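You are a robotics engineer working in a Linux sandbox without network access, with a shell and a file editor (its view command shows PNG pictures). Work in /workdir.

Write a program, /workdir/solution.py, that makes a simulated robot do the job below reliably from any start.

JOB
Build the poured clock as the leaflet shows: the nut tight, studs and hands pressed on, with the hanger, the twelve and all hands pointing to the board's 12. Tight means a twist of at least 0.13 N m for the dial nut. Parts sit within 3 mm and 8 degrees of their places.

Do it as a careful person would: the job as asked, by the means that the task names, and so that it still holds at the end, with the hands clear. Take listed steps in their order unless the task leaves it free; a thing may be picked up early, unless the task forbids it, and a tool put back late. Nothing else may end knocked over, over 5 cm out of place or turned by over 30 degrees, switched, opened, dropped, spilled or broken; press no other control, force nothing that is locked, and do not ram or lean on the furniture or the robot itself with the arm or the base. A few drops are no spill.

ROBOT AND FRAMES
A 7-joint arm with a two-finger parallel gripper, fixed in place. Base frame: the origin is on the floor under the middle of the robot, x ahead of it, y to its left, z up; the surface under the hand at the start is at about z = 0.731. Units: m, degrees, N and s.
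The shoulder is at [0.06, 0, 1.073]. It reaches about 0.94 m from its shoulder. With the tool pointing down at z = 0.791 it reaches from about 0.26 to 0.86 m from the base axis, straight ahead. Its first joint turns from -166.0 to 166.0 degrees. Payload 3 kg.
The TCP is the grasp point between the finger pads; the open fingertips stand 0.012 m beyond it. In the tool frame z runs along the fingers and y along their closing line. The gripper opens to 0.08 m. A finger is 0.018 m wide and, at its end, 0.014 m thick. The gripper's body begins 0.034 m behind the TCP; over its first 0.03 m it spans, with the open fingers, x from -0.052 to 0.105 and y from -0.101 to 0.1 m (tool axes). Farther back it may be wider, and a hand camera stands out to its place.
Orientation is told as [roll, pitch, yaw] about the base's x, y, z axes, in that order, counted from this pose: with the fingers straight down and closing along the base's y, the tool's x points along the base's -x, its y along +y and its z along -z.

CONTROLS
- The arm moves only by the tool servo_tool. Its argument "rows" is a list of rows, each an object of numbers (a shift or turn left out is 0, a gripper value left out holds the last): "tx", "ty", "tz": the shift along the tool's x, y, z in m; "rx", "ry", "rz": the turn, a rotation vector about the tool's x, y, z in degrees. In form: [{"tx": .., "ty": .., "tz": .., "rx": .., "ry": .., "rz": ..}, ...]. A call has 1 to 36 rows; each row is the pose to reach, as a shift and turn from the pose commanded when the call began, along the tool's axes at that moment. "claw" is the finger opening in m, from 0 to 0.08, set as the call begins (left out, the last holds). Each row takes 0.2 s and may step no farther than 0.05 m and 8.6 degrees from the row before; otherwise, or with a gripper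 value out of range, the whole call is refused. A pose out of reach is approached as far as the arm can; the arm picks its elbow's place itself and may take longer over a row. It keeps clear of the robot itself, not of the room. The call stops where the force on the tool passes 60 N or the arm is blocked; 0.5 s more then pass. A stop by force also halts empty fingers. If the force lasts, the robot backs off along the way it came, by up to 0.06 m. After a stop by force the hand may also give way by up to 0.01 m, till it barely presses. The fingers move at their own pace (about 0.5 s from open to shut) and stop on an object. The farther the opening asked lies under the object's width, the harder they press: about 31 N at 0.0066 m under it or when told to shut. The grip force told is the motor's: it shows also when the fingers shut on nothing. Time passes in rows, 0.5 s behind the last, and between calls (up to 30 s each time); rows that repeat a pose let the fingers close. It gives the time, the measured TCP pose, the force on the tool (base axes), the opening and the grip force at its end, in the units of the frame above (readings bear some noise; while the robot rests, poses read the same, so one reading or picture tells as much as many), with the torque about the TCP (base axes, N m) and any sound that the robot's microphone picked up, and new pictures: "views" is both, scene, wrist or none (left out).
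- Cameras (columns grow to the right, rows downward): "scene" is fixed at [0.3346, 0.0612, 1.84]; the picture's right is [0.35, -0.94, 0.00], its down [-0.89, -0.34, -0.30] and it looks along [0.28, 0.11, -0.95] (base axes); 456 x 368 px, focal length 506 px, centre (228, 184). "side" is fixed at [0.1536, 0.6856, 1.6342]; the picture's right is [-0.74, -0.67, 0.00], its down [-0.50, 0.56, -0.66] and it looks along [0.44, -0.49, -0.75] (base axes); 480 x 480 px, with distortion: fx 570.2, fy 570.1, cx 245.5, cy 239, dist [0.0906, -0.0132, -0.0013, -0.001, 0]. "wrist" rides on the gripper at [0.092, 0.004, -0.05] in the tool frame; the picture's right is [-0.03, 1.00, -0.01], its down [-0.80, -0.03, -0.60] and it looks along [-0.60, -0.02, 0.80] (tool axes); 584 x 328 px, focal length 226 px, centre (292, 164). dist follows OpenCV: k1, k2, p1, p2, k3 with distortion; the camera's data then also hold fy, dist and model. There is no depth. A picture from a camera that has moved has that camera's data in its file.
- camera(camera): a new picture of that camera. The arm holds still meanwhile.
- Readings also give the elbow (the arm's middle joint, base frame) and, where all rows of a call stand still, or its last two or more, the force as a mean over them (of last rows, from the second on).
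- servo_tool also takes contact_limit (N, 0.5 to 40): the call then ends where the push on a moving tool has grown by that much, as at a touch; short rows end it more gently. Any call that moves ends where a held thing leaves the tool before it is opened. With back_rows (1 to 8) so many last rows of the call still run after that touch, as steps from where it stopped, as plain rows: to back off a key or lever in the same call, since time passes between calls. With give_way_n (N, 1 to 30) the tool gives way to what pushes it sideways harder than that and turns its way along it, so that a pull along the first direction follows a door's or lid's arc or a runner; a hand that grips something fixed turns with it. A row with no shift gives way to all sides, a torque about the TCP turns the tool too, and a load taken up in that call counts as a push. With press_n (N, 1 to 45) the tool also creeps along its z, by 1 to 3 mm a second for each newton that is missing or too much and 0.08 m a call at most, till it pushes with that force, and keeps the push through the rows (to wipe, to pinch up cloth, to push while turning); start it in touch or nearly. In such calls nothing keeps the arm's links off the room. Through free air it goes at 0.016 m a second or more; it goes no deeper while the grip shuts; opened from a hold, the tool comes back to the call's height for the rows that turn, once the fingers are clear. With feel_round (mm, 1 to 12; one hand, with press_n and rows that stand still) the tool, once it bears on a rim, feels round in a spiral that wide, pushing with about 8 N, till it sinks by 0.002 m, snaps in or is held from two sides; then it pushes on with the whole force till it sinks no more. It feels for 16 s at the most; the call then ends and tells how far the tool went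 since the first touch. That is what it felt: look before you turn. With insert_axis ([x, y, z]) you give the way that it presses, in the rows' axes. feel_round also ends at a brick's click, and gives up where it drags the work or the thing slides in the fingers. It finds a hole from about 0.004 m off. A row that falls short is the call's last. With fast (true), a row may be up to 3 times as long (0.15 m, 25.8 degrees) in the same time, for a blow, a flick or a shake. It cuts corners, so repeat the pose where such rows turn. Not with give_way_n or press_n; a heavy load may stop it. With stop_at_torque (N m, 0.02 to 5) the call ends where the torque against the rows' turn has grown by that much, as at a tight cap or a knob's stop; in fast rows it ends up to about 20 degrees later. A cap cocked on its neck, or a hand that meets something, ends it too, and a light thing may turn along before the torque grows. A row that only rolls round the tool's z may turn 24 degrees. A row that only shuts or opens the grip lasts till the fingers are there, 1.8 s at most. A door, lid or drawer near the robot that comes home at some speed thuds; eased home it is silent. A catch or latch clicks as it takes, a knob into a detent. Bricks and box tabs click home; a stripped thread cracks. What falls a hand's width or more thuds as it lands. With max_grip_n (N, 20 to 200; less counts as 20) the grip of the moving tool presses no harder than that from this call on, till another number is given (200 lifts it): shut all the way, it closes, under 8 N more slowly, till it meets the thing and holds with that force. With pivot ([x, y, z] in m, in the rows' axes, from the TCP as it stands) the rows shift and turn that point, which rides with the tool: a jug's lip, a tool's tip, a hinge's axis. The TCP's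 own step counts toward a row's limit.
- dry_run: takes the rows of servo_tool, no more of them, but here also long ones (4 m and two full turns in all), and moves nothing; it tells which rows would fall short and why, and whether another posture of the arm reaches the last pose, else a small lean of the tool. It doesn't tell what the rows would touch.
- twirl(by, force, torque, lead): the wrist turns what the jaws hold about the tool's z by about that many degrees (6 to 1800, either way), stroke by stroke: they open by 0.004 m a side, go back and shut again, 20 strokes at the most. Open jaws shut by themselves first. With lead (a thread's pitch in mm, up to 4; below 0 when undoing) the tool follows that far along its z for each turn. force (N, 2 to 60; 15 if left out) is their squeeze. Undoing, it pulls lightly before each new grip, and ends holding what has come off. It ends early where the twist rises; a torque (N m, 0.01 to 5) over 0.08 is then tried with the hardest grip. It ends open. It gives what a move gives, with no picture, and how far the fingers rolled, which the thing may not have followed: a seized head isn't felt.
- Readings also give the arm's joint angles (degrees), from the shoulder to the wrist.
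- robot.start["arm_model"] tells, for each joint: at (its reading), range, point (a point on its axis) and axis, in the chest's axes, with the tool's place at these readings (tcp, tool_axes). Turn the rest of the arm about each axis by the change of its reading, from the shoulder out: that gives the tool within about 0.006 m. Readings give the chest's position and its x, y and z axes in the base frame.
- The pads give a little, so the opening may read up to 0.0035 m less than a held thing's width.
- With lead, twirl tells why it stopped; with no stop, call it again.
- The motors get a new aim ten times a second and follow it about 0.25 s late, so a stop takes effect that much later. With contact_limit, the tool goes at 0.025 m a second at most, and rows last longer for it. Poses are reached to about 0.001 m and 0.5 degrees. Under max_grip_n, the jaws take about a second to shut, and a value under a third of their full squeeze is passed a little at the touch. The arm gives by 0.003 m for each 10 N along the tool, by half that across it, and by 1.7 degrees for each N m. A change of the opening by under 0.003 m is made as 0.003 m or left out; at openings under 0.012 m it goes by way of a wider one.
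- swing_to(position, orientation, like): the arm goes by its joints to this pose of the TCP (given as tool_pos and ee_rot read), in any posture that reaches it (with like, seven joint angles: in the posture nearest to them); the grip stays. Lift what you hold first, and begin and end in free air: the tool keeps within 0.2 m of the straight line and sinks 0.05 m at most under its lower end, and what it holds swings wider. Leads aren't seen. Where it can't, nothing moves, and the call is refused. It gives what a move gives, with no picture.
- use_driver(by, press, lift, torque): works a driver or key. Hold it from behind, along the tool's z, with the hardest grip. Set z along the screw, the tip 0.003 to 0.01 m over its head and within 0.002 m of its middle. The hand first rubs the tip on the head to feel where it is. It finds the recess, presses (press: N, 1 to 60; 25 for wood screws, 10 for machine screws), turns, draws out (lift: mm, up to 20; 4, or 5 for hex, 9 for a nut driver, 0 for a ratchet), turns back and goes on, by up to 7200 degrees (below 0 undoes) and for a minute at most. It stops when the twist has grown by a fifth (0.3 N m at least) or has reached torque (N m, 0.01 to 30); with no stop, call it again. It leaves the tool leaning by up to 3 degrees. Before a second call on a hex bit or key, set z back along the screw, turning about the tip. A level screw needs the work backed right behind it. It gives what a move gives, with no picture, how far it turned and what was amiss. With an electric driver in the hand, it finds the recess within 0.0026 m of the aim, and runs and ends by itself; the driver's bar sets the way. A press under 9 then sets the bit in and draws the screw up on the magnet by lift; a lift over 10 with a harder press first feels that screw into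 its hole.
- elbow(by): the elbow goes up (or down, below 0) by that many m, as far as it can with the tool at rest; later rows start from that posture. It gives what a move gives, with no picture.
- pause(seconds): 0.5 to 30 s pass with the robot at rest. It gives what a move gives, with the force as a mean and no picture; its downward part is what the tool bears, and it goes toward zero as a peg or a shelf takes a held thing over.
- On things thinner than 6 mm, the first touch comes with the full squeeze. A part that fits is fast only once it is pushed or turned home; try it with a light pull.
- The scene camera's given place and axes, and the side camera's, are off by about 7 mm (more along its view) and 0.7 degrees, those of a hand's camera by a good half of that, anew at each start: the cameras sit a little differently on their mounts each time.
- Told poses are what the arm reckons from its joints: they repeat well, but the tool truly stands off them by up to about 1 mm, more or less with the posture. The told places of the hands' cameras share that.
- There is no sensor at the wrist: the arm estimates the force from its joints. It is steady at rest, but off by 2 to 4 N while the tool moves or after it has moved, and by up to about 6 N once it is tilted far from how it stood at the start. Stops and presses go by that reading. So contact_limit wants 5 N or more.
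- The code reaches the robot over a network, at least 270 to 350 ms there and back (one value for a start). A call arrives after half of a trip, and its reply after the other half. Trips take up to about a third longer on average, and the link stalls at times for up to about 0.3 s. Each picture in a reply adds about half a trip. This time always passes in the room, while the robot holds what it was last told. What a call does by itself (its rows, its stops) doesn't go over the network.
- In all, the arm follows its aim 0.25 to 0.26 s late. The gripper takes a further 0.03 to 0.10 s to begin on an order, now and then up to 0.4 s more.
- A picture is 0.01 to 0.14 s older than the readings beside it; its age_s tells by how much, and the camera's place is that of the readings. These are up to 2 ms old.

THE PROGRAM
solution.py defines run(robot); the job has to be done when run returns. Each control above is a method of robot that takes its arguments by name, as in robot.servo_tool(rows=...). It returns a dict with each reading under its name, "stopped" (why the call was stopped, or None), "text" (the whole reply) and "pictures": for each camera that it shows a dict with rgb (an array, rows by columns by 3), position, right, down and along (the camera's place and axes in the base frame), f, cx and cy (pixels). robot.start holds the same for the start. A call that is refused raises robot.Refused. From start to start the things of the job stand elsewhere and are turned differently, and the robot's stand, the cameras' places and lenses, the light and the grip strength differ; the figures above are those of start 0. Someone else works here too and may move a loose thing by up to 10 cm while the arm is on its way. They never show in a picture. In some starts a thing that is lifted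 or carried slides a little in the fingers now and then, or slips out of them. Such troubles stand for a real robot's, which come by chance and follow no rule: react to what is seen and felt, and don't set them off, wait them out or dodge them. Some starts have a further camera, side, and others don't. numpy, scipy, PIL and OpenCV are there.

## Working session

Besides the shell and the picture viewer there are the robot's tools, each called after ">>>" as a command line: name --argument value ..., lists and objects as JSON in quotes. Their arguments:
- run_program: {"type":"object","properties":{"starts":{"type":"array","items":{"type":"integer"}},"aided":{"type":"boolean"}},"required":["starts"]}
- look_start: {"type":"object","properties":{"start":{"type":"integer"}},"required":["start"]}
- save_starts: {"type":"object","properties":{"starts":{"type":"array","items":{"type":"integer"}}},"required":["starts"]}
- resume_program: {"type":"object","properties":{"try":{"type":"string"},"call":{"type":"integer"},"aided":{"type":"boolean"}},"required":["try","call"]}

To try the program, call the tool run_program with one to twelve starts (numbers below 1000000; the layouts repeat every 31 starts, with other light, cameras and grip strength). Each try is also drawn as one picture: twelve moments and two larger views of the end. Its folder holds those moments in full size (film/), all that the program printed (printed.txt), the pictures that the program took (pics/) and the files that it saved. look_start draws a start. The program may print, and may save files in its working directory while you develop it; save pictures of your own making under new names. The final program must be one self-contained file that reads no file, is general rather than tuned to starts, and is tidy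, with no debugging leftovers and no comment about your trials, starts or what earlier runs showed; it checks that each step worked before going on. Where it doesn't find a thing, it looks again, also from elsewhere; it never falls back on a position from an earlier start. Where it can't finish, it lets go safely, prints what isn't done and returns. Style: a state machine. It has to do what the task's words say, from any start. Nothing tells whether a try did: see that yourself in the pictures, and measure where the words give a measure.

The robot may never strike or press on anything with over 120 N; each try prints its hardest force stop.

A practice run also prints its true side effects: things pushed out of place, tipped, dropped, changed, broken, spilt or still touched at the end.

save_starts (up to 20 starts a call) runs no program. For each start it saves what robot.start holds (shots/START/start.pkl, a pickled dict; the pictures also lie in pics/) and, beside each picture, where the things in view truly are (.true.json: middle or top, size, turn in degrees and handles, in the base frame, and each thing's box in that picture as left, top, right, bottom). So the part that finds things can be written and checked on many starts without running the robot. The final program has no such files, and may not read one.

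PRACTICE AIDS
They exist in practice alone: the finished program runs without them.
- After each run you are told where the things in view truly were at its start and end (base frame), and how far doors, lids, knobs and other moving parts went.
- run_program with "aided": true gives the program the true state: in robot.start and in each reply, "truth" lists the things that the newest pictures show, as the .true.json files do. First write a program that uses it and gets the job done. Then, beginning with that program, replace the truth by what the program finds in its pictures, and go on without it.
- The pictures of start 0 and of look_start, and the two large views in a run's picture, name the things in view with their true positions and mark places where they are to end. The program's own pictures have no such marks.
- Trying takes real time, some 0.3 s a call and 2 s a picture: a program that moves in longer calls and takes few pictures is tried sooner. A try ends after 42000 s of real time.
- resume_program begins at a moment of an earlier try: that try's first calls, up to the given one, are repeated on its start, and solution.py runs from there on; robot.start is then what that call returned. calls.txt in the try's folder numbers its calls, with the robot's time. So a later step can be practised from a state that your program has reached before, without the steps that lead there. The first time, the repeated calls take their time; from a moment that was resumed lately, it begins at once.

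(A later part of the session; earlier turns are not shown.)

```bash
cd /workdir/dev; cat mk.sh; cat turns.py; python3 turns.py 029 047 050 055; cat ed.py; cat res.py; cat resn.py; cat sm.sh
```

```text
#!/bin/bash
# mk.sh [experiment.py]
cd /workdir; cat src/*.py ${1:+dev/$1} dev/rec.py > solution.py; python3 -m py_compile solution.py
import glob,re,sys,numpy as np
for d in sorted(glob.glob('/workdir/runs/0*_start*')):
    r=d.split('/')[-1]
    if r[:3] not in sys.argv[1:]: continue
    try:t=open(d+'/log.txt').read()
    except: continue
    out=[];n=0;worst=0
    for blk in ('\n'+t).split('\n== ')[1:]:
        h=blk.split('\n')[0]
        if h.endswith(' face : find'):
            m=re.search(r'examine \S+ \S+ \[([^]]*)\] (\S+)',blk);p=[float(x) for x in m[1].split()];out.append('(%.0f,%.0f,%.0f°)'%(p[0]-31,p[1]+270,float(m[2])));worst=max(worst,np.hypot(p[0]-31,p[1]+270))
        if h.endswith('turn face'):
            m=re.search(r"'rows': (\d+), 'contact_limit': 20} \[[^]]*\] \[([^]]*)\] F \[([^]]*)\]",blk)
            if m: out.append('l%.0f r%s F%.0f'%(float(m[2].split()[1]),m[1],float(m[3].split(',')[2])));n+=1
    if worst>5.5: print(r[4:].replace('start',''),' '.join(out))
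    else: print(r[4:].replace('start',''),n,'strokes',[o.split()[0] for o in out if o[0]=='l'],'ok %.0f'%worst,end=' | ')
11 (-6,0,170°) l28 r19 F4 (-6,-2,102°) l28 r18 F4 (-5,-2,38°) (19,-51,-9°) (82,-121,38°) (83,-120,38°) (83,-121,38°)
13 1 strokes ['l28'] ok 3 | 14 (-0,-6,-174°) l20 r20 F5 (-0,-7,113°) l20 r20 F6 (0,-8,41°) l20 r4 F7 (1,-9,32°)
16 3 strokes ['l20', 'l20', 'l20'] ok 5 | 17 (4,1,-3°) l40 r10 F8 (8,3,31°)
19 (-5,0,13°) l20 r6 F3 (-6,-0,30°)
20 1 strokes ['l20'] ok 4 | 21 (3,-4,6°) l-12 r8 F5 (3,-6,30°)
22 (-5,-3,158°) l0 r21 F7 (-2,-5,62°) l-0 r10 F8 (-3,-5,32°)
23 0 strokes [] ok 4 | 24 (-6,-2,2°) l20 r9 F4 (-6,-2,27°)
8 (-3,-5,-1°) l29 r9 F7 (-2,-5,28°)
31 1 strokes ['l-12'] ok 4 | 34 (3,-4,175°) l-12 r17 F5 (4,-5,115°) l20 r20 F7 (6,-6,40°) l-12 r4 F4 (5,-6,30°)
36 1 strokes ['l-12'] ok 5 | 40 1 strokes ['l-12'] ok 2 | 42 (-6,0,170°) l28 r19 F4 (-5,-1,100°) l28 r19 F6 (-7,-2,30°)
44 1 strokes ['l28'] ok 3 | 46 (-1,4,154°) l40 r15 F7 (-1,0,100°) l40 r15 F6 (-1,-5,46°) l34 r5 F5 (-1,-8,31°)
48 (4,-0,-3°) l40 r10 F5 (7,1,30°)
49 2 strokes ['l-0', 'l-0'] ok 3 | 50 1 strokes ['l20'] ok 5 | 51 1 strokes ['l20'] ok 3 | 53 (-6,-3,158°) l-0 r21 F6 (-6,-3,58°) l-0 r8 F4 (-6,-4,30°)
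52 (2,-5,5°) l-13 r8 F5 (2,-5,26°)
55 (-6,-3,2°) l20 r9 F4 (-9,-2,22°)
56 (4,2,-25°) l-12 r15 F6 (5,3,30°)
58 (4,-2,164°) l34 r18 F5 (4,-5,102°) l34 r18 F3 (4,-10,40°) l28 r4 F5 (4,-11,31°)
59 3 strokes ['l28', 'l28', 'l28'] ok 5 | 60 (-7,-0,175°) l28 r19 F5 (-6,-11,131°) l28 r18 F5 (-4,-22,89°) l28 r16 F6 (-3,-32,45°) l28 r5 F7 (-2,-34,33°)
61 1 strokes ['l20'] ok 2 | 63 (-4,6,-178°) l-0 r21 F6 (-4,5,83°) l-0 r15 F3 (-5,5,30°)
65 3 strokes ['l-12', 'l-12', 'l-12'] ok 5 | 66 (-7,-2,-36°) l34 r15 F6 (-3,-1,22°)
67 (4,2,8°) l-12 r7 F8 (6,1,27°)
69 2 strokes ['l-0', 'l-0'] ok 5 | 70 (-3,-5,-1°) l28 r9 F7 (-4,-6,30°)
71 1 strokes ['l-12'] ok 2 | 72 (0,2,-174°) l34 r18 F7 (-2,-5,147°) l34 r18 F7 (-2,-16,109°) l34 r17 F7 (-1,-28,69°) l34 r11 F7 (-6,-26,106°) (-6,-22,102°) (-6,-22,102°)
73 (-6,0,170°) l28 r19 F8 (-5,-2,102°) l28 r18 F6 (-3,-5,39°) l28 r4 F6 (-3,-6,30°)
74 1 strokes ['l-0'] ok 2 | def sub(name,a,b):
    import glob
    path=glob.glob(f'/workdir/src/{name}*.py')[0]
    t=open(path).read(); assert t.count(a)==1,(path,a,t.count(a)); open(path,'w').write(t.replace(a,b))
def redef(name,head,new):
    """replaces the def/class that starts with head (with its indent)"""
    import glob,re
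    path=glob.glob(f'/workdir/src/{name}*.py')[0];t=open(path).read();assert t.count('\n'+head)==1,(head,t.count('\n'+head))
    a=t.index('\n'+head)+1;ind=len(head)-len(head.lstrip())
    m=re.search(r'\n+ {0,%d}[^ \n]'%ind,t[a:]);b=a+m.start() if m else len(t)-1
    open(path,'w').write(t[:a]+new.strip('\n')+t[b:])
# res.py RUN CALL [state]: builds solution.py so that it resumes at the state that began at that call
import sys,pickle,base64,os,glob
d=glob.glob(f'/workdir/runs/{sys.argv[1]}')[0];n=int(sys.argv[2])
L,S,off=pickle.load(open(d+'/log.pkl','rb'))
st={k:v for k,v in L[0][2].items() if k not in('truth','text')};st['pictures']={c:{**p,'rgb':None} for c,p in st['pictures'].items()}
snap=list([s for s in S if s[0]==n][0])
if len(sys.argv)>3: snap[1]=sys.argv[3]
os.system('/workdir/dev/mk.sh '+os.environ.get('EXP',''))
open('/workdir/solution.py','a').write(f'\nimport base64\n_RES=_pk.loads(base64.b64decode({base64.b64encode(pickle.dumps((st,snap)))!r}))\n');print('resume',snap[:2])
# resn.py RUN:CALL:state ...: one solution.py that resumes at any of these moments (picked by the tool's place)
import sys,pickle,base64,os
A=[]
for a in sys.argv[1:]:
    r,n,state=a.split(':');n=int(n)
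    L,S,off=pickle.load(open(f'/workdir/runs/{r}/log.pkl','rb'))
    st={k:v for k,v in L[0][2].items() if k not in('truth','text')};st['pictures']={c:{**p,'rgb':None} for c,p in st['pictures'].items()}
    c=[s for s in S if s[0]==n];snap=list(([s for s in c if s[1]==state] or c)[0]);snap[1]=state
    A.append(([o['tool_pos'] for _,_,o in L[:n-off+1] if 'tool_pos' in o][-1],(st,snap)))
os.system('/workdir/dev/mk.sh '+os.environ.get('EXP',''))
open('/workdir/solution.py','a').write(f'''
import base64
_ALL=_pk.loads(base64.b64decode({base64.b64encode(pickle.dumps(A))!r}))
_run2=run
def run(robot):
    global _RES
    _RES=min(_ALL,key=lambda a:length(np.subtract(a[0],robot.pause(seconds=0.5)['tool_pos'])))[1]
    _run2(robot)
''')
#!/bin/bash
# sm.sh NNN: one line of states for each try of a run, with troubles and what was repeated
for d in /workdir/runs/$1_start*; do echo "--- $(basename $d)"; python3 - $d <<'P'
import sys,re,collections
t=open(sys.argv[1]+'/log.txt').read()
seen=collections.Counter();out=[]
for blk in t.split('\n== ')[1:]:
    head=blk.split('\n')[0];n,rest=head.split(' ',1);seen[rest]+=1
    odd=seen[rest]>1 and not re.search('face : (find|turn)',rest) or re.search('recover|press down|straighten|slacken',rest)
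    if odd: out.append(head.replace(' : ',':'))
    for l in blk.split('\n'):
        if 'TROUBLE' in l: out.append(n+' '+rest.split(' :')[0]+l[9:90])
        if l.startswith('  felt'): out.append(n+' '+rest.split(' :')[0]+' felt')
        m=re.match(r'  in hand ([\d.]+) (\S+) (\S+)',l)
        if m and (float(m[1])<.5 or abs(float(m[2]))>1.8 or abs(float(m[3]))>1): out.append(n+' '+rest.split(' :')[0]+l[1:])
        if l.startswith('  face in hand'): out.append(re.sub(' +',' ',l[2:]))
out.append('strokes '+' '.join(a+':'+b for a,b in re.findall(r'stroke (\d) (-?\d+)',t)))
out.append('press '+' '.join(re.findall(r'  p .*?([\d.]+) *\]\n',b)[-1].split('.')[0] for b in t.split('\n== ') if '\n  p ' in b))
print('; '.join(out))
P
done
```

```bash
cd /workdir; cat src/85_states.py
```

```text
# ---------------------------------------------------------------- states: finding and fetching

def survey(job):
    """Finds the board. Each further attempt moves the arm elsewhere and asks every camera."""
    arm, pictures = job.arm, job.robot.start["pictures"]
    attempt = job.visits["survey"] - 1
    if attempt:
        aside = (55, -55, 0)[attempt % 3]
        arm.go(Pose(arm.shoulder + turn_z(aside) @ [400, 0, 40], tool_axes(aside)))
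        pictures = {name: job.robot.camera(camera=name)["pictures"][name] for name in pictures}
    score, board = best_match(spot_board(View(pictures[name]), arm.shoulder[2] - SHOULDER_OVER_TABLE)
                              for name in (pictures if attempt else ["scene"]))
    trace("board", score)
    if score < 0.35:
        raise Trouble("the work board is not in sight")
    job.bench = Bench(arm, calibrate_on_board(arm, board))
    job.cameras = fixed_cameras(pictures, job.board)
    trace(job)
    return "find"


def find(job):
    """Looks where the part was last seen, on the rests for it and everywhere else; the rests last if it fell."""
    bench, step, kind = job.bench, job.step, job.step.kind

    def last_seen():
        was = job.part
        if was is not None and kind is STUD and was.tilt < 25:
            sighting = bench.examine(kind, was)
            yield sighting if sighting and length(sighting[0].p - was.p) < 2 else None
        if was is not None:
            yield bench.examine_stray(step, was)

    on_rests = (bench.examine(kind, job.board.place(*rest, kind.rest_z)) for rest in step.rests)
    elsewhere = (bench.examine_stray(step, spot) for spot in bench.likely_spots(step, job.mishap))
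    searches = (last_seen(), elsewhere, on_rests) if job.mishap is not None else (last_seen(), on_rests, elsewhere)
    for job.part, job.view in (sighting for sightings in searches for sighting in sightings if sighting):
        bench.note_found(step, job.part, job.to_do[1:])
        if length(job.part.p - job.seat().p) < 3:
            return "check"
        return "turn face" if kind is FACE else "grip"
    raise Trouble("it is nowhere to be seen")


def grip(job):
    """Takes a second look from just above the part, then closes the jaws on it."""
    if job.step.kind is STUD and job.part.tilt > 25:
        job.take_last_stud()
    arm, bench, step, kind, size = job.arm, job.bench, job.step, job.step.kind, job.board.size
    poses = bench.grasp(step, job.part, job.seat())
    if poses is None:
        return "lay out"
    take, job.put = poses
    bench.travel(bench.above(take))
    shift = job.second_look()
    job.take, job.part = take.shifted(shift), job.part.shifted(shift)
    arm.jaws(kind.width + 12)
    arm.settle(job.take.raised(kind.height + 3))
    lies_flat = kind.thin and bench.room(take.raised(-1), kind.width, step) < 0
    if arm.sink(job.take.p[2] - 4 * lies_flat, touch=6):
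        arm.trim(job.take.p[2])
    elif arm.pose.p[2] > job.take.p[2] + 2:
        raise Trouble("the fingers met something on their way down")
    job.close_on_part(lies_flat)
    if not job.gripping():
        raise Trouble("the jaws did not close on it")
    if not kind.pointed and job.part.tilt < 25:
        job.part = Pose(job.part.p, turn_z(take.yaw))
    job.hold = arm.pose.inverse() @ job.part
    trace("hold", job.hold.p, arm.opening - kind.width * size, arm.reply["grip_force"])
    job.hold.p[1] = 0
    return "straighten" if length(job.part.p - job.seat().p) < 3 else "carry"


def lay_out(job):
    """Brings a part that cannot be gripped for fitting, as it lies, to where it can."""
    arm, bench, kind = job.arm, job.bench, job.step.kind
    poses = bench.clearing_move(job.step, job.part)
    if poses is None:
        return "drag out"
    take, put = poses
    before = take.shifted(-20 * take.R[:, 2])
    arm.jaws(kind.width + 18)
    bench.travel(before.raised(3), pace=25)
    arm.move(take.raised(-3 * kind.thin), pace=3, contact_limit=6)
    job.close_on_part(True)
    arm.go(take.raised(3), before.raised(3), pace=5)
    if arm.opening < 3:
        raise Trouble("the jaws did not close on it")
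    bench.travel(put.raised(20), pace=30)
    arm.sink(put.p[2], touch=6)
    job.part, job.mishap = put @ take.inverse() @ job.part, put.p
    arm.jaws(kind.width + 18)
    arm.go(put.shifted(-45 * put.R[:, 2]), pace=10)
    return "find"


def drag_out(job):
    """Drags a part that lies where the jaws have no room into the open, under the shut fingertips."""
    arm = job.arm
    on_top, shift = job.bench.dragging_move(job.step, job.part)
    arm.jaws(0)
    job.bench.travel(on_top.raised(5), pace=25)
    arm.sink(on_top.p[2] - 4, touch=6)
    arm.move(arm.aim.raised(-1.2), arm.aim.raised(-1.2).shifted(shift), pace=4, contact_limit=20)
    arm.go(arm.aim.raised(5), arm.aim.raised(5).shifted(-45 * on_top.R[:, 2]), pace=15)
    job.part = job.part.shifted(shift)
    job.mishap = job.part.p
    return "find"


def carry(job):
    """Brings the part over its seat, and makes sure that it is still in the jaws as it was."""
    arm, kind, seat = job.arm, job.step.kind, job.seat()
    above = 12 if kind is STUD else job.board.at(0, 0, SHAFT_TIP + 6)[2] - seat.p[2]

    def onto_seat():
        axes = seat.R @ job.hold.R.T if kind.pointed else job.put.R
        return Pose(seat.p - axes @ job.hold.p, axes)

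    arm.go(arm.aim.raised(25), pace=10)
    job.bench.travel(onto_seat().raised(above + 10))
    if not job.gripping():
        raise Trouble("it has slipped out of the jaws")
    if kind is not RUBBER:
        job.see_in_hand()
    job.put = onto_seat()
    arm.settle(job.put.raised(above))
    arm.sounds = ""
    return "lower"


# ---------------------------------------------------------------- states: fitting

def lower(job):
    """Lowers the part over the shaft or into its hole, and feels round where it catches on an edge."""
    arm, step = job.arm, job.step
    home = job.put.p[2] + (THREAD_TOP - step.seat_z) * job.board.size * (step.kind is NUT)
    if step.fixing == "let go":
        home += job.seat().p[2] + 0.7 - job.put(finger_points(arm.opening))[:, 2].min()
    play = 1.5 if step.kind in (HOUR, MINUTE) else 3
    for attempt in range(4):
        arm.sink(home - 0.5 * (step.fixing != "let go"), touch=6)
        trace("lowered", arm.pose.p - job.put.p, arm.pose.p[2] - home, arm.force, arm.sounds)
        if arm.pose.p[2] < home + (3.5 if attempt else 2.5) or "snap" in arm.sounds:
            return step.fixing
        if step.kind is not STUD or arm.pose.p[2] < home + STUD_PIN + 2.5:
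            arm.follow([arm.aim] * 2, press_n=7, feel_round=play, insert_axis=list(map(float, -UP @ arm.aim.R)))
            trace("felt", arm.pose.p - job.put.p, arm.stopped)
    raise Trouble("it does not go down on its seat")


def run_nut_down(job):
    """Spins the nut down the thread until it is just short of the washer."""
    height = job.board.local(job.part.p)[2] if job.hold is None else THREAD_TOP
    job.hold, lead = None, THREAD_PITCH / job.board.size / 360
    while height > NUT_SHORT + 0.05:
        angle = min(STROKE, (height - NUT_SHORT) / lead)
        if not turn_nut(job.bench, angle, height):
            raise Trouble(f"a stroke was {job.arm.stopped}")
        height -= angle * lead
    job.release(45)
    return "aim face"


def aim_face(job):
    """Sets the face, while it is still loose, as far ahead of the 12 as tightening drags it back."""
    for _ in range(3):
        job.sight_clock()
        miss = job.lead - job.askew(job.face)
        if abs(miss) < 1.5:
            break
        twist_face(job.bench, job.face, miss)
    return "tighten"


def tighten(job):
    """Turns the nut until the twist has stopped three strokes in a row, and gives it a last nip."""
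    stops = 0
    for stroke in range(12):
        stops = 0 if turn_nut(job.bench, STROKE, stop_at_torque=TIGHT if stroke < 7 else 0.8 * TIGHT) else stops + 1
        trace("stroke", stops, round(bearing(job.board.pose.p - job.arm.shoulder) + 185 - job.arm.posture(job.arm.pose)[1]))
        if stops == 3:
            turn_nut(job.bench, NIP)
            job.fast = True
            return "let go"
    raise Trouble("it does not come tight")


def slacken(job):
    """Frees the face again when tightening has left it askew."""
    job.fast, job.lead = False, np.clip(job.lead - job.askew(job.face) / 2, 0, 7)
    for _ in range(2):
        turn_nut(job.bench, -200)
    job.release(45)
    return "aim face"


def press_stud(job):
    """The studs stand outside the posts, so one finger presses while the other keeps the face from tipping."""
    arm, head = job.arm, job.seat()(UP * (STUD.height + 1) * job.board.size)
    if job.hold is not None:
        job.release(20)
    arm.jaws(80)
    tool = job.bench.straddle(job.step, head)
    job.bench.travel(tool.raised(12))
    arm.settle(tool.raised(2))
    job.fast = arm.push_home(52, 2.5, head + (tool.p - head) * 0.25 / job.visits["press stud"])
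    arm.go(tool.raised(45))
    return "check"


def press_hand(job):
    job.fast = job.arm.push_home(48, 1.5)
    return "let go"


def press_down(job):
    """Pushes a part that has stayed high on the shaft down, with a fingertip on either side of the shaft."""
    arm, board, top = job.arm, job.board, job.step.seat_z + job.step.kind.height
    width = max([2 * radius for radius, _, high in SHAFT_SECTIONS if high > top], default=0)
    over = board.tool(0, 0, SHAFT_TIP + 24)
    job.bench.travel(over.raised(10))
    arm.jaws(width + 2.5)
    arm.settle(over)
    arm.sink(board.at(0, 0, top)[2] + FINGERTIP + 1, touch=6)
    if job.step.fixing == "press hand":
        job.fast = arm.push_home(53, 2)
    arm.go(over.raised(10), pace=15)
    return "check"


def straighten(job):
    """Turns a part that sits askew on the shaft towards the 12."""
    arm, shaft = job.arm, Pose(job.board.pose.p)
    job.hold = None
    arm.go(shaft @ Pose(R=turn_z(-job.askew(job.part))) @ shaft.inverse() @ arm.aim)
    return "let go"


def let_go(job):
    job.release(45)
    return "check"


def check(job):
    """Sees whether the part sits on its seat as it should, and if not, chooses the remedy."""
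    step, kind = job.step, job.step.kind
    if not job.see_on_seat():
        hanging = kind in (HANGER, RUBBER, BRASS) and job.visits["press down"] < job.visits["lower"]
        return "press down" if hanging else "find"
    if kind is NUT:
        if job.part.p[2] > job.seat().p[2] + 1.5:
            return "run nut down"
        if not job.fast:
            return "aim face"
        allowed = min(ASKEW + 1 + job.visits["slacken"] / 2, 6.5)
        return "slacken" if abs(job.askew(job.face)) > allowed else "next step"
    if kind is not FACE and kind.pointed and abs(job.askew(job.part)) > ASKEW:
        return "grip"
    if step.fixing != "let go" and not job.fast:
        return "press stud" if kind is STUD else "press down"
    return "next step"


def next_step(job):
    job.bench.note(job.step, job.seat())
    print(f"{job.to_do.pop(0).name}: done")
    job.begin_step()
    return "find" if job.to_do else "finish"


# ---------------------------------------------------------------- states: the face

def turn_face(job):
    """Turns the face on its stand until the hand can both take it and lay it with the twelve ahead."""
    pairs = face_headings(job.bench, job.step, job.part)
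    turns = [wrap(take - lay + FACE_DRAG - job.askew(job.part)) for take, lay in pairs]
    for (take, _), angle in zip(pairs, turns):
        if abs(angle) <= 1:
            job.heading = take
            return "grip face"
    twist_face(job.bench, job.part, turns[0])
    return "find"


def grip_face(job):
    arm = job.arm
    over, before, job.take = taking_poses(job.board, job.part, job.heading)
    arm.go(arm.within_reach(arm.aim.raised(40)), over.raised(75), over, pace=30, claw=0.08)
    arm.go(before, job.take, pace=5, contact_limit=10)
    arm.jaws(0)
    if not 0.4 < arm.opening / FACE_THICKNESS < 2.5:
        raise Trouble("the jaws did not close on its rim")
    job.heading += FACE_DRAG - job.askew(job.part)
    leaning, (holding, _, _) = laying_poses(job.board, job.heading)
    job.hold = holding.inverse() @ leaning
    return "carry face"


def carry_face(job):
    """Brings the face over the shaft and sees how it sits in the jaws, swinging it into sight if need be."""
    arm, shaft = job.arm, Pose(job.board.pose.p)
    leaning, (holding, _, _) = laying_poses(job.board, job.heading)
    arm.go(job.take.raised(20), pace=5)
    arm.go(job.take.raised(90), pace=15)
    arm.go(holding.raised(70), holding.raised(28), pace=20)
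    for swing in (35, 70):
        if not job.gripping() or job.see_face_in_hand():
            break
        shown = shaft @ Pose(UP * 70, turn_z(swing)) @ shaft.inverse() @ holding
        arm.go(arm.aim.raised(shown.p[2] - arm.aim.p[2]), shown, pace=20)
    else:
        job.see_face_in_hand()
    if not job.gripping():
        raise Trouble("it has slipped out of the jaws")
    better = job.heading + leaning.yaw - (holding @ job.hold).yaw
    if all(job.bench.room(pose, 80, job.step) >= 0 for pose in laying_poses(job.board, better)[1]):
        job.heading = better
    return "lay face"


def lay_face(job):
    """Threads the face over the shaft, leans it on the far posts and lets its near side down."""
    arm = job.arm
    leaning, (holding, down, away) = laying_poses(job.board, job.heading)
    holding = holding.shifted(leaning.p - holding(job.hold.p))
    arm.go(holding.raised(arm.aim.p[2] - holding.p[2]), holding.raised(28), pace=20)
    arm.settle(holding.raised(19))
    arm.sink(holding.p[2])
    trace("face down", arm.pose.p - holding.p, arm.force)
    if arm.pose.p[2] > holding.p[2] + 9:
        raise Trouble("its hole does not go over the shaft")
    job.face, job.hold = job.seat(), None
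    arm.open_wide()
    arm.go(down, pace=3)
    arm.go(away, pace=8)
    arm.go(away.raised(80))
    return "check"


# ---------------------------------------------------------------- states: setbacks and the end

def recover(job):
    """Frees the hand and takes the step up again from wherever its part turns out to be."""
    if job.bench is None:
        return "survey"
    if job.hold is not None:
        job.mishap = job.arm.pose.p
    job.empty_hand()
    job.sight_board()
    return "check" if job.visits["lower"] or job.visits["lay face"] else "find"


def finish(job):
    """Lets go, lifts the hand clear and tells what is left to do."""
    arm = job.arm
    with suppress(Trouble, job.robot.Refused):
        if job.to_do and job.bench is not None:
            job.empty_hand()
    with suppress(job.robot.Refused):
        arm.move(arm.within_reach(arm.aim.raised(100)), claw=0.06)
    print("Not done: " + ", ".join(step.name for step in job.to_do) if job.to_do else "The clock is built.")
    return None


STATES = {state.__name__.replace("_", " "): state for state in (
    survey, find, grip, lay_out, drag_out, carry, lower, let_go, check, next_step,
    turn_face, grip_face, carry_face, lay_face,
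    run_nut_down, aim_face, tighten, slacken,
    press_stud, press_hand, press_down, straighten, recover, finish)}
PATIENCE = 7  # how often a state may run for one step


def run(robot):
    job, state = Job(robot), "survey"
    job, state = trace.resume(job, state)
    while state:
        job.visits[state] += 1
        if job.visits[state] > PATIENCE:
            state = "finish"
        trace(job, state)
        try:
            state = STATES[state](job)
        except (Trouble, robot.Refused) as trouble:
            print(f"{job.step.name}, {state}: {trouble}")
            trace("TROUBLE", state, trouble)
            state = "recover"
```

```bash
cd /workdir; cat src/80_job.py src/75_nut.py
```

```text
# ---------------------------------------------------------------- what the states share

class Job:
    """What is known about the work so far."""

    def __init__(self, robot):
        self.robot, self.arm = robot, Arm(robot)
        self.bench = None
        self.cameras = {}           # the true places of the fixed cameras
        self.face = None            # the face's pose once it is on the shaft
        self.to_do = list(LEAFLET)
        self.begin_step()

    def begin_step(self):
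        self.visits = Counter()     # how often each state has run for this step
        self.part = None            # where its part was last seen lying
        self.view = None            # the view in which it was seen
        self.take = None            # the tool's pose when it took the part
        self.hold = None            # the part's pose in the tool's frame while it is held
        self.mishap = None          # where it last left the jaws, away from its seat
        self.put = None             # the tool's pose for putting it on its seat
        self.heading = None         # the direction in which the hand takes, and then lays, the face
        self.lead = FACE_DRAG       # how far ahead the face is set before the nut is tightened
        self.fast = False           # whether it has snapped home or come tight

    @property
    def step(self):
        return self.to_do[0]

    @property
    def board(self):
        return self.bench.board

    def seat(self):
        if self.step.kind is STUD:
            hole = turn_z(-30 * self.step.hour) @ [STUD_CIRCLE, 0, FACE_THICKNESS]
            return self.face @ Pose(hole * self.board.size)
        return self.board.place(0, 0, self.step.seat_z)

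    def take_last_stud(self):
        """Goes on with the last stud's hole instead: the hand can reach it from the side."""
        first, solids = self.step, self.bench.solids
        last = max((step for step in self.to_do if step.kind is STUD), key=LEAFLET.index)
        self.to_do.sort(key=lambda step: (step is not last, LEAFLET.index(step)))
        solids[first], solids[last] = solids[last], solids[first]

    def askew(self, pose):
        """How far a part points away from the board's 12."""
        return wrap(pose.yaw - self.board.pose.yaw)

    def gripping(self):
        kind = self.step.kind
        return self.arm.holds(kind.width * self.board.size) and (kind is RUBBER or self.arm.reply["grip_force"] > 1)

    def close_on_part(self, on_the_ground):
        """A hard grip would fold the rubber washer, and ride up over any thin part that lies on the ground."""
        arm, kind = self.arm, self.step.kind
        if kind is RUBBER:
            arm.pinch(kind.width * self.board.size, 0.7)
        elif kind.thin and on_the_ground:
            arm.move(arm.aim.raised(-1.5))
            arm.pinch(kind.width * self.board.size, 10)
        else:
            arm.shut(kind.width * self.board.size)

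    def release(self, rise):
        self.arm.jaws(self.step.kind.width + 8)
        self.hold = None
        self.arm.go(self.arm.aim.raised(rise), pace=15)

    def empty_hand(self):
        """Puts what the jaws still hold back where it was taken, and draws the open hand away."""
        arm, kind = self.arm, self.step.kind
        if self.hold is not None and self.gripping() and not self.fast:
            self.bench.travel(self.bench.above(self.take), pace=20)
            arm.sink(self.take.p[2])
        self.hold = None
        if kind is FACE:
            arm.open_wide()
        else:
            arm.jaws(max(arm.opening, kind.width) + 8)
        arm.move(arm.within_reach(arm.aim.shifted(-35 * arm.aim.R[:, 2])), pace=10)
        arm.move(arm.within_reach(arm.aim.raised(max(self.board.at(0, 0, TRAVEL_Z)[2] + 40 - arm.aim.p[2], 0))))

    def fixed_views(self):
        for name, camera in self.cameras.items():
            view = View(self.robot.camera(camera=name)["pictures"][name])
            view.camera = camera
            yield view

    def sight_board(self):
        """Follows the board, by the fixed cameras, if it has been pushed over the table."""
        board, views = self.board, list(self.fixed_views())
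        if views:
            _, seen = search(views, board_shape, board.pose, board.size, 110, 3, np.arange(-15, 15.1, 0.5))[0]
            seen, quality = refine(views, board_shape, seen, board.size, [3, 3, 0, 0, 0, 0.5], (3, 2, 1.5))
            trace("board now", quality, board.local(seen.p), self.askew(seen))
            if quality > 0.4 and (length(seen.p - board.pose.p) > 4 or abs(self.askew(seen)) > 0.6):
                board.pose = seen
                self.sight_clock()

    def sight_clock(self, swing=0):
        """Looks at the clock from two sides, new ones after a setback, and updates the places of shaft and face."""
        board, size, first = self.board, self.board.size, swing + 20 * (self.visits["recover"] % 3)
        views = [self.bench.look_at(board.at(0, 0, FACE_TOP), heading, 15, 75) for heading in (first, first + 90)]
        if self.face is None:
            shape, guess, yaws = nest_shape, board.pose, [0]
        else:
            shape, guess, yaws = face_shape, board.place(0, 0, POST_TOP), ALL_YAWS
        _, seen = search(views, shape, guess, size, 14, 1, yaws)[0]
        seen, quality = refine(views, shape, seen, size, [3, 3, 0.2, 0, 0, 3])
        shaft, shaft_quality = refine(views, shaft_shape(min(self.step.seat_z + self.step.kind.height, 93)),
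                                      board.pose.shifted((seen.p - board.pose.p) * [1, 1, 0]), size,
                                      [0.5, 0.5, 0, 0, 0, 0], (2, 1.5, 1.5))
        trace("sight", quality, board.local(seen.p)[:2], self.askew(seen), shaft_quality, board.local(shaft.p)[:2])
        if quality < 0.55:
            raise Trouble("the clock does not look as it should")
        if self.face is None:
            board.pose = Pose(shaft.p, seen.R)
        else:
            board.pose, self.face = shaft, seen
        return views

    def see_on_seat(self):
        """Whether the part shows on its seat. A glint can blur it, so a no is confirmed from elsewhere."""
        kind, size = self.step.kind, self.board.size
        yaws, heights = ALL_YAWS if kind.pointed else [0], range(7) if kind is NUT else [0]
        for swing in (0, -45):
            views = self.sight_clock(swing)
            score, part = best_match(search(views, kind.shape, self.seat().raised(height), size, 1.4, 0.7, yaws,
                                            kind.colour, kind.patches)[0] for height in heights)
            part, quality = refine(views, kind.shape, part, size, [1, 1, 2, 0, 0, 5 * kind.pointed])
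            trace("check", score, quality, part.p - self.seat().p, self.askew(part))
            if score > kind.likeness - 0.1 * self.fast and quality > 0.5:
                self.part, self.view = part.raised(max(self.seat().p[2] - part.p[2], 0)), views[0]
                return True
        return False

    def second_look(self):
        """Makes sure that the part still lies where it was seen; gives the small correction to its place."""
        kind = self.step.kind if self.part.tilt < 25 else self.step.loose_kind
        shape, size, view = kind.tipped(Pose(R=self.part.R)).shape, self.board.size, self.arm.look()
        seen, _ = refine([self.view, view], shape, Pose(self.part.p), size, [3, 3, 0.3, 0, 0, 5 * self.step.kind.pointed])
        _, quality = refine([view], shape, seen, size, [0.3, 0.3, 0, 0, 0, 0], (2,))
        trace("before grip", quality, seen.p - self.part.p)
        if quality < 0.45 or length(seen.p - self.part.p) > 2:
            raise Trouble("it is no longer where it was")
        return seen.p - self.part.p

    def see_in_hand(self):
        """Corrects the hold if the hand camera shows that the part has slid, tipped or turned in the jaws."""
        kind, size, view = self.step.kind, self.board.size, self.arm.look()
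        expected = view.tool @ self.hold

        def fitted(guess, sway):
            return refine([view], kind.shape, guess, size, [3, 0.5, sway / 6, 0, sway, 5 * kind.pointed], (5, 4, 3, 2))

        seen, quality = fitted(expected, 0)
        trace("in hand", quality, (expected.inverse() @ seen).p[0], (expected.inverse() @ seen).yaw)
        if quality < 0.7:
            tips, yaws = (range(-16, 17, 8), np.arange(-24, 25, 2)) if kind.pointed else ([0], [0])
            guesses = [search([view], kind.shape, expected @ pitched(tip), size, (reach, 0), 0.5, yaws,
                              kind.colour, kind.patches)[0][1] for tip in tips for reach in (0, 8)]
            seen, quality = max((fitted(guess, 6 * kind.pointed) for guess in guesses), key=lambda match: match[1])
            trace("in hand again", quality, (expected.inverse() @ seen).p, turn_vector((expected.inverse() @ seen).R))
            if quality < 0.78:
                return
        slide = expected.inverse() @ seen
        change = np.r_[slide.p, turn_vector(slide.R)]
        noise = [1.8, np.inf, np.inf, np.inf, 3, np.inf if kind is HANGER else 1]
        self.hold = self.hold.nudged(change * (np.abs(change) > noise))

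    def see_face_in_hand(self):
        """Corrects the hold by the fixed cameras; False if the arm hides the face from all of them."""
        for view in self.fixed_views():
            _, seen = search([view], face_shape, self.arm.pose @ self.hold, self.board.size, 20, 1,
                             np.arange(-16, 17, 2.0))[0]
            seen, quality = refine([view], face_shape, seen, self.board.size, [4, 4, 0, 0, 0, 3], (2, 2, 1.5))
            trace("face in hand", quality, ((self.arm.pose @ self.hold).inverse() @ seen).p, self.askew(seen))
            if quality > 0.55:
                self.hold = self.arm.pose.inverse() @ seen
                return True
        return False


# ---------------------------------------------------------------- the nut

STROKE, NIP = 280.0, 90.0
TIGHT = 0.25        # N m: the 0.13 asked for, and room for the noise of the arm's torque reading
NUT_SHORT = 78.4    # the nut's height just before it bears on the washer
OVER_WASHER = 79.6  # the lowest that the fingertips go beside the nut


def turn_nut(bench, angle, tip_z=OVER_WASHER, **options):
    """Grips the nut afresh and turns it clockwise by the angle; False if the twist stopped the stroke."""
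    arm, board = bench.arm, bench.board
    first = bearing(board.pose.p - arm.shoulder) + 45 + np.sign(angle) * STROKE / 2

    def tool(turned):
        tip = board.at(0, 0, max(tip_z - max(turned, 0) / 360 * THREAD_PITCH, OVER_WASHER))
        return Pose(tip + UP * FINGERTIP, tool_axes(first - turned))

    arm.jaws(NUT.width + 10)
    if length(arm.aim.p - tool(0).p) > 6:
        bench.travel(tool(0).raised(35))
        arm.settle(tool(0).raised(8))
        arm.sink(tool(0).p[2])
    arm.go(tool(0), tool(0))
    arm.shut(NUT.width * board.size)
    if not arm.holds(NUT.width * board.size):
        raise Trouble("it is not on the thread")
    return arm.follow([tool(turned) for turned in np.linspace(0, angle, int(abs(angle) / 20.1) + 2)[1:]], **options)
```

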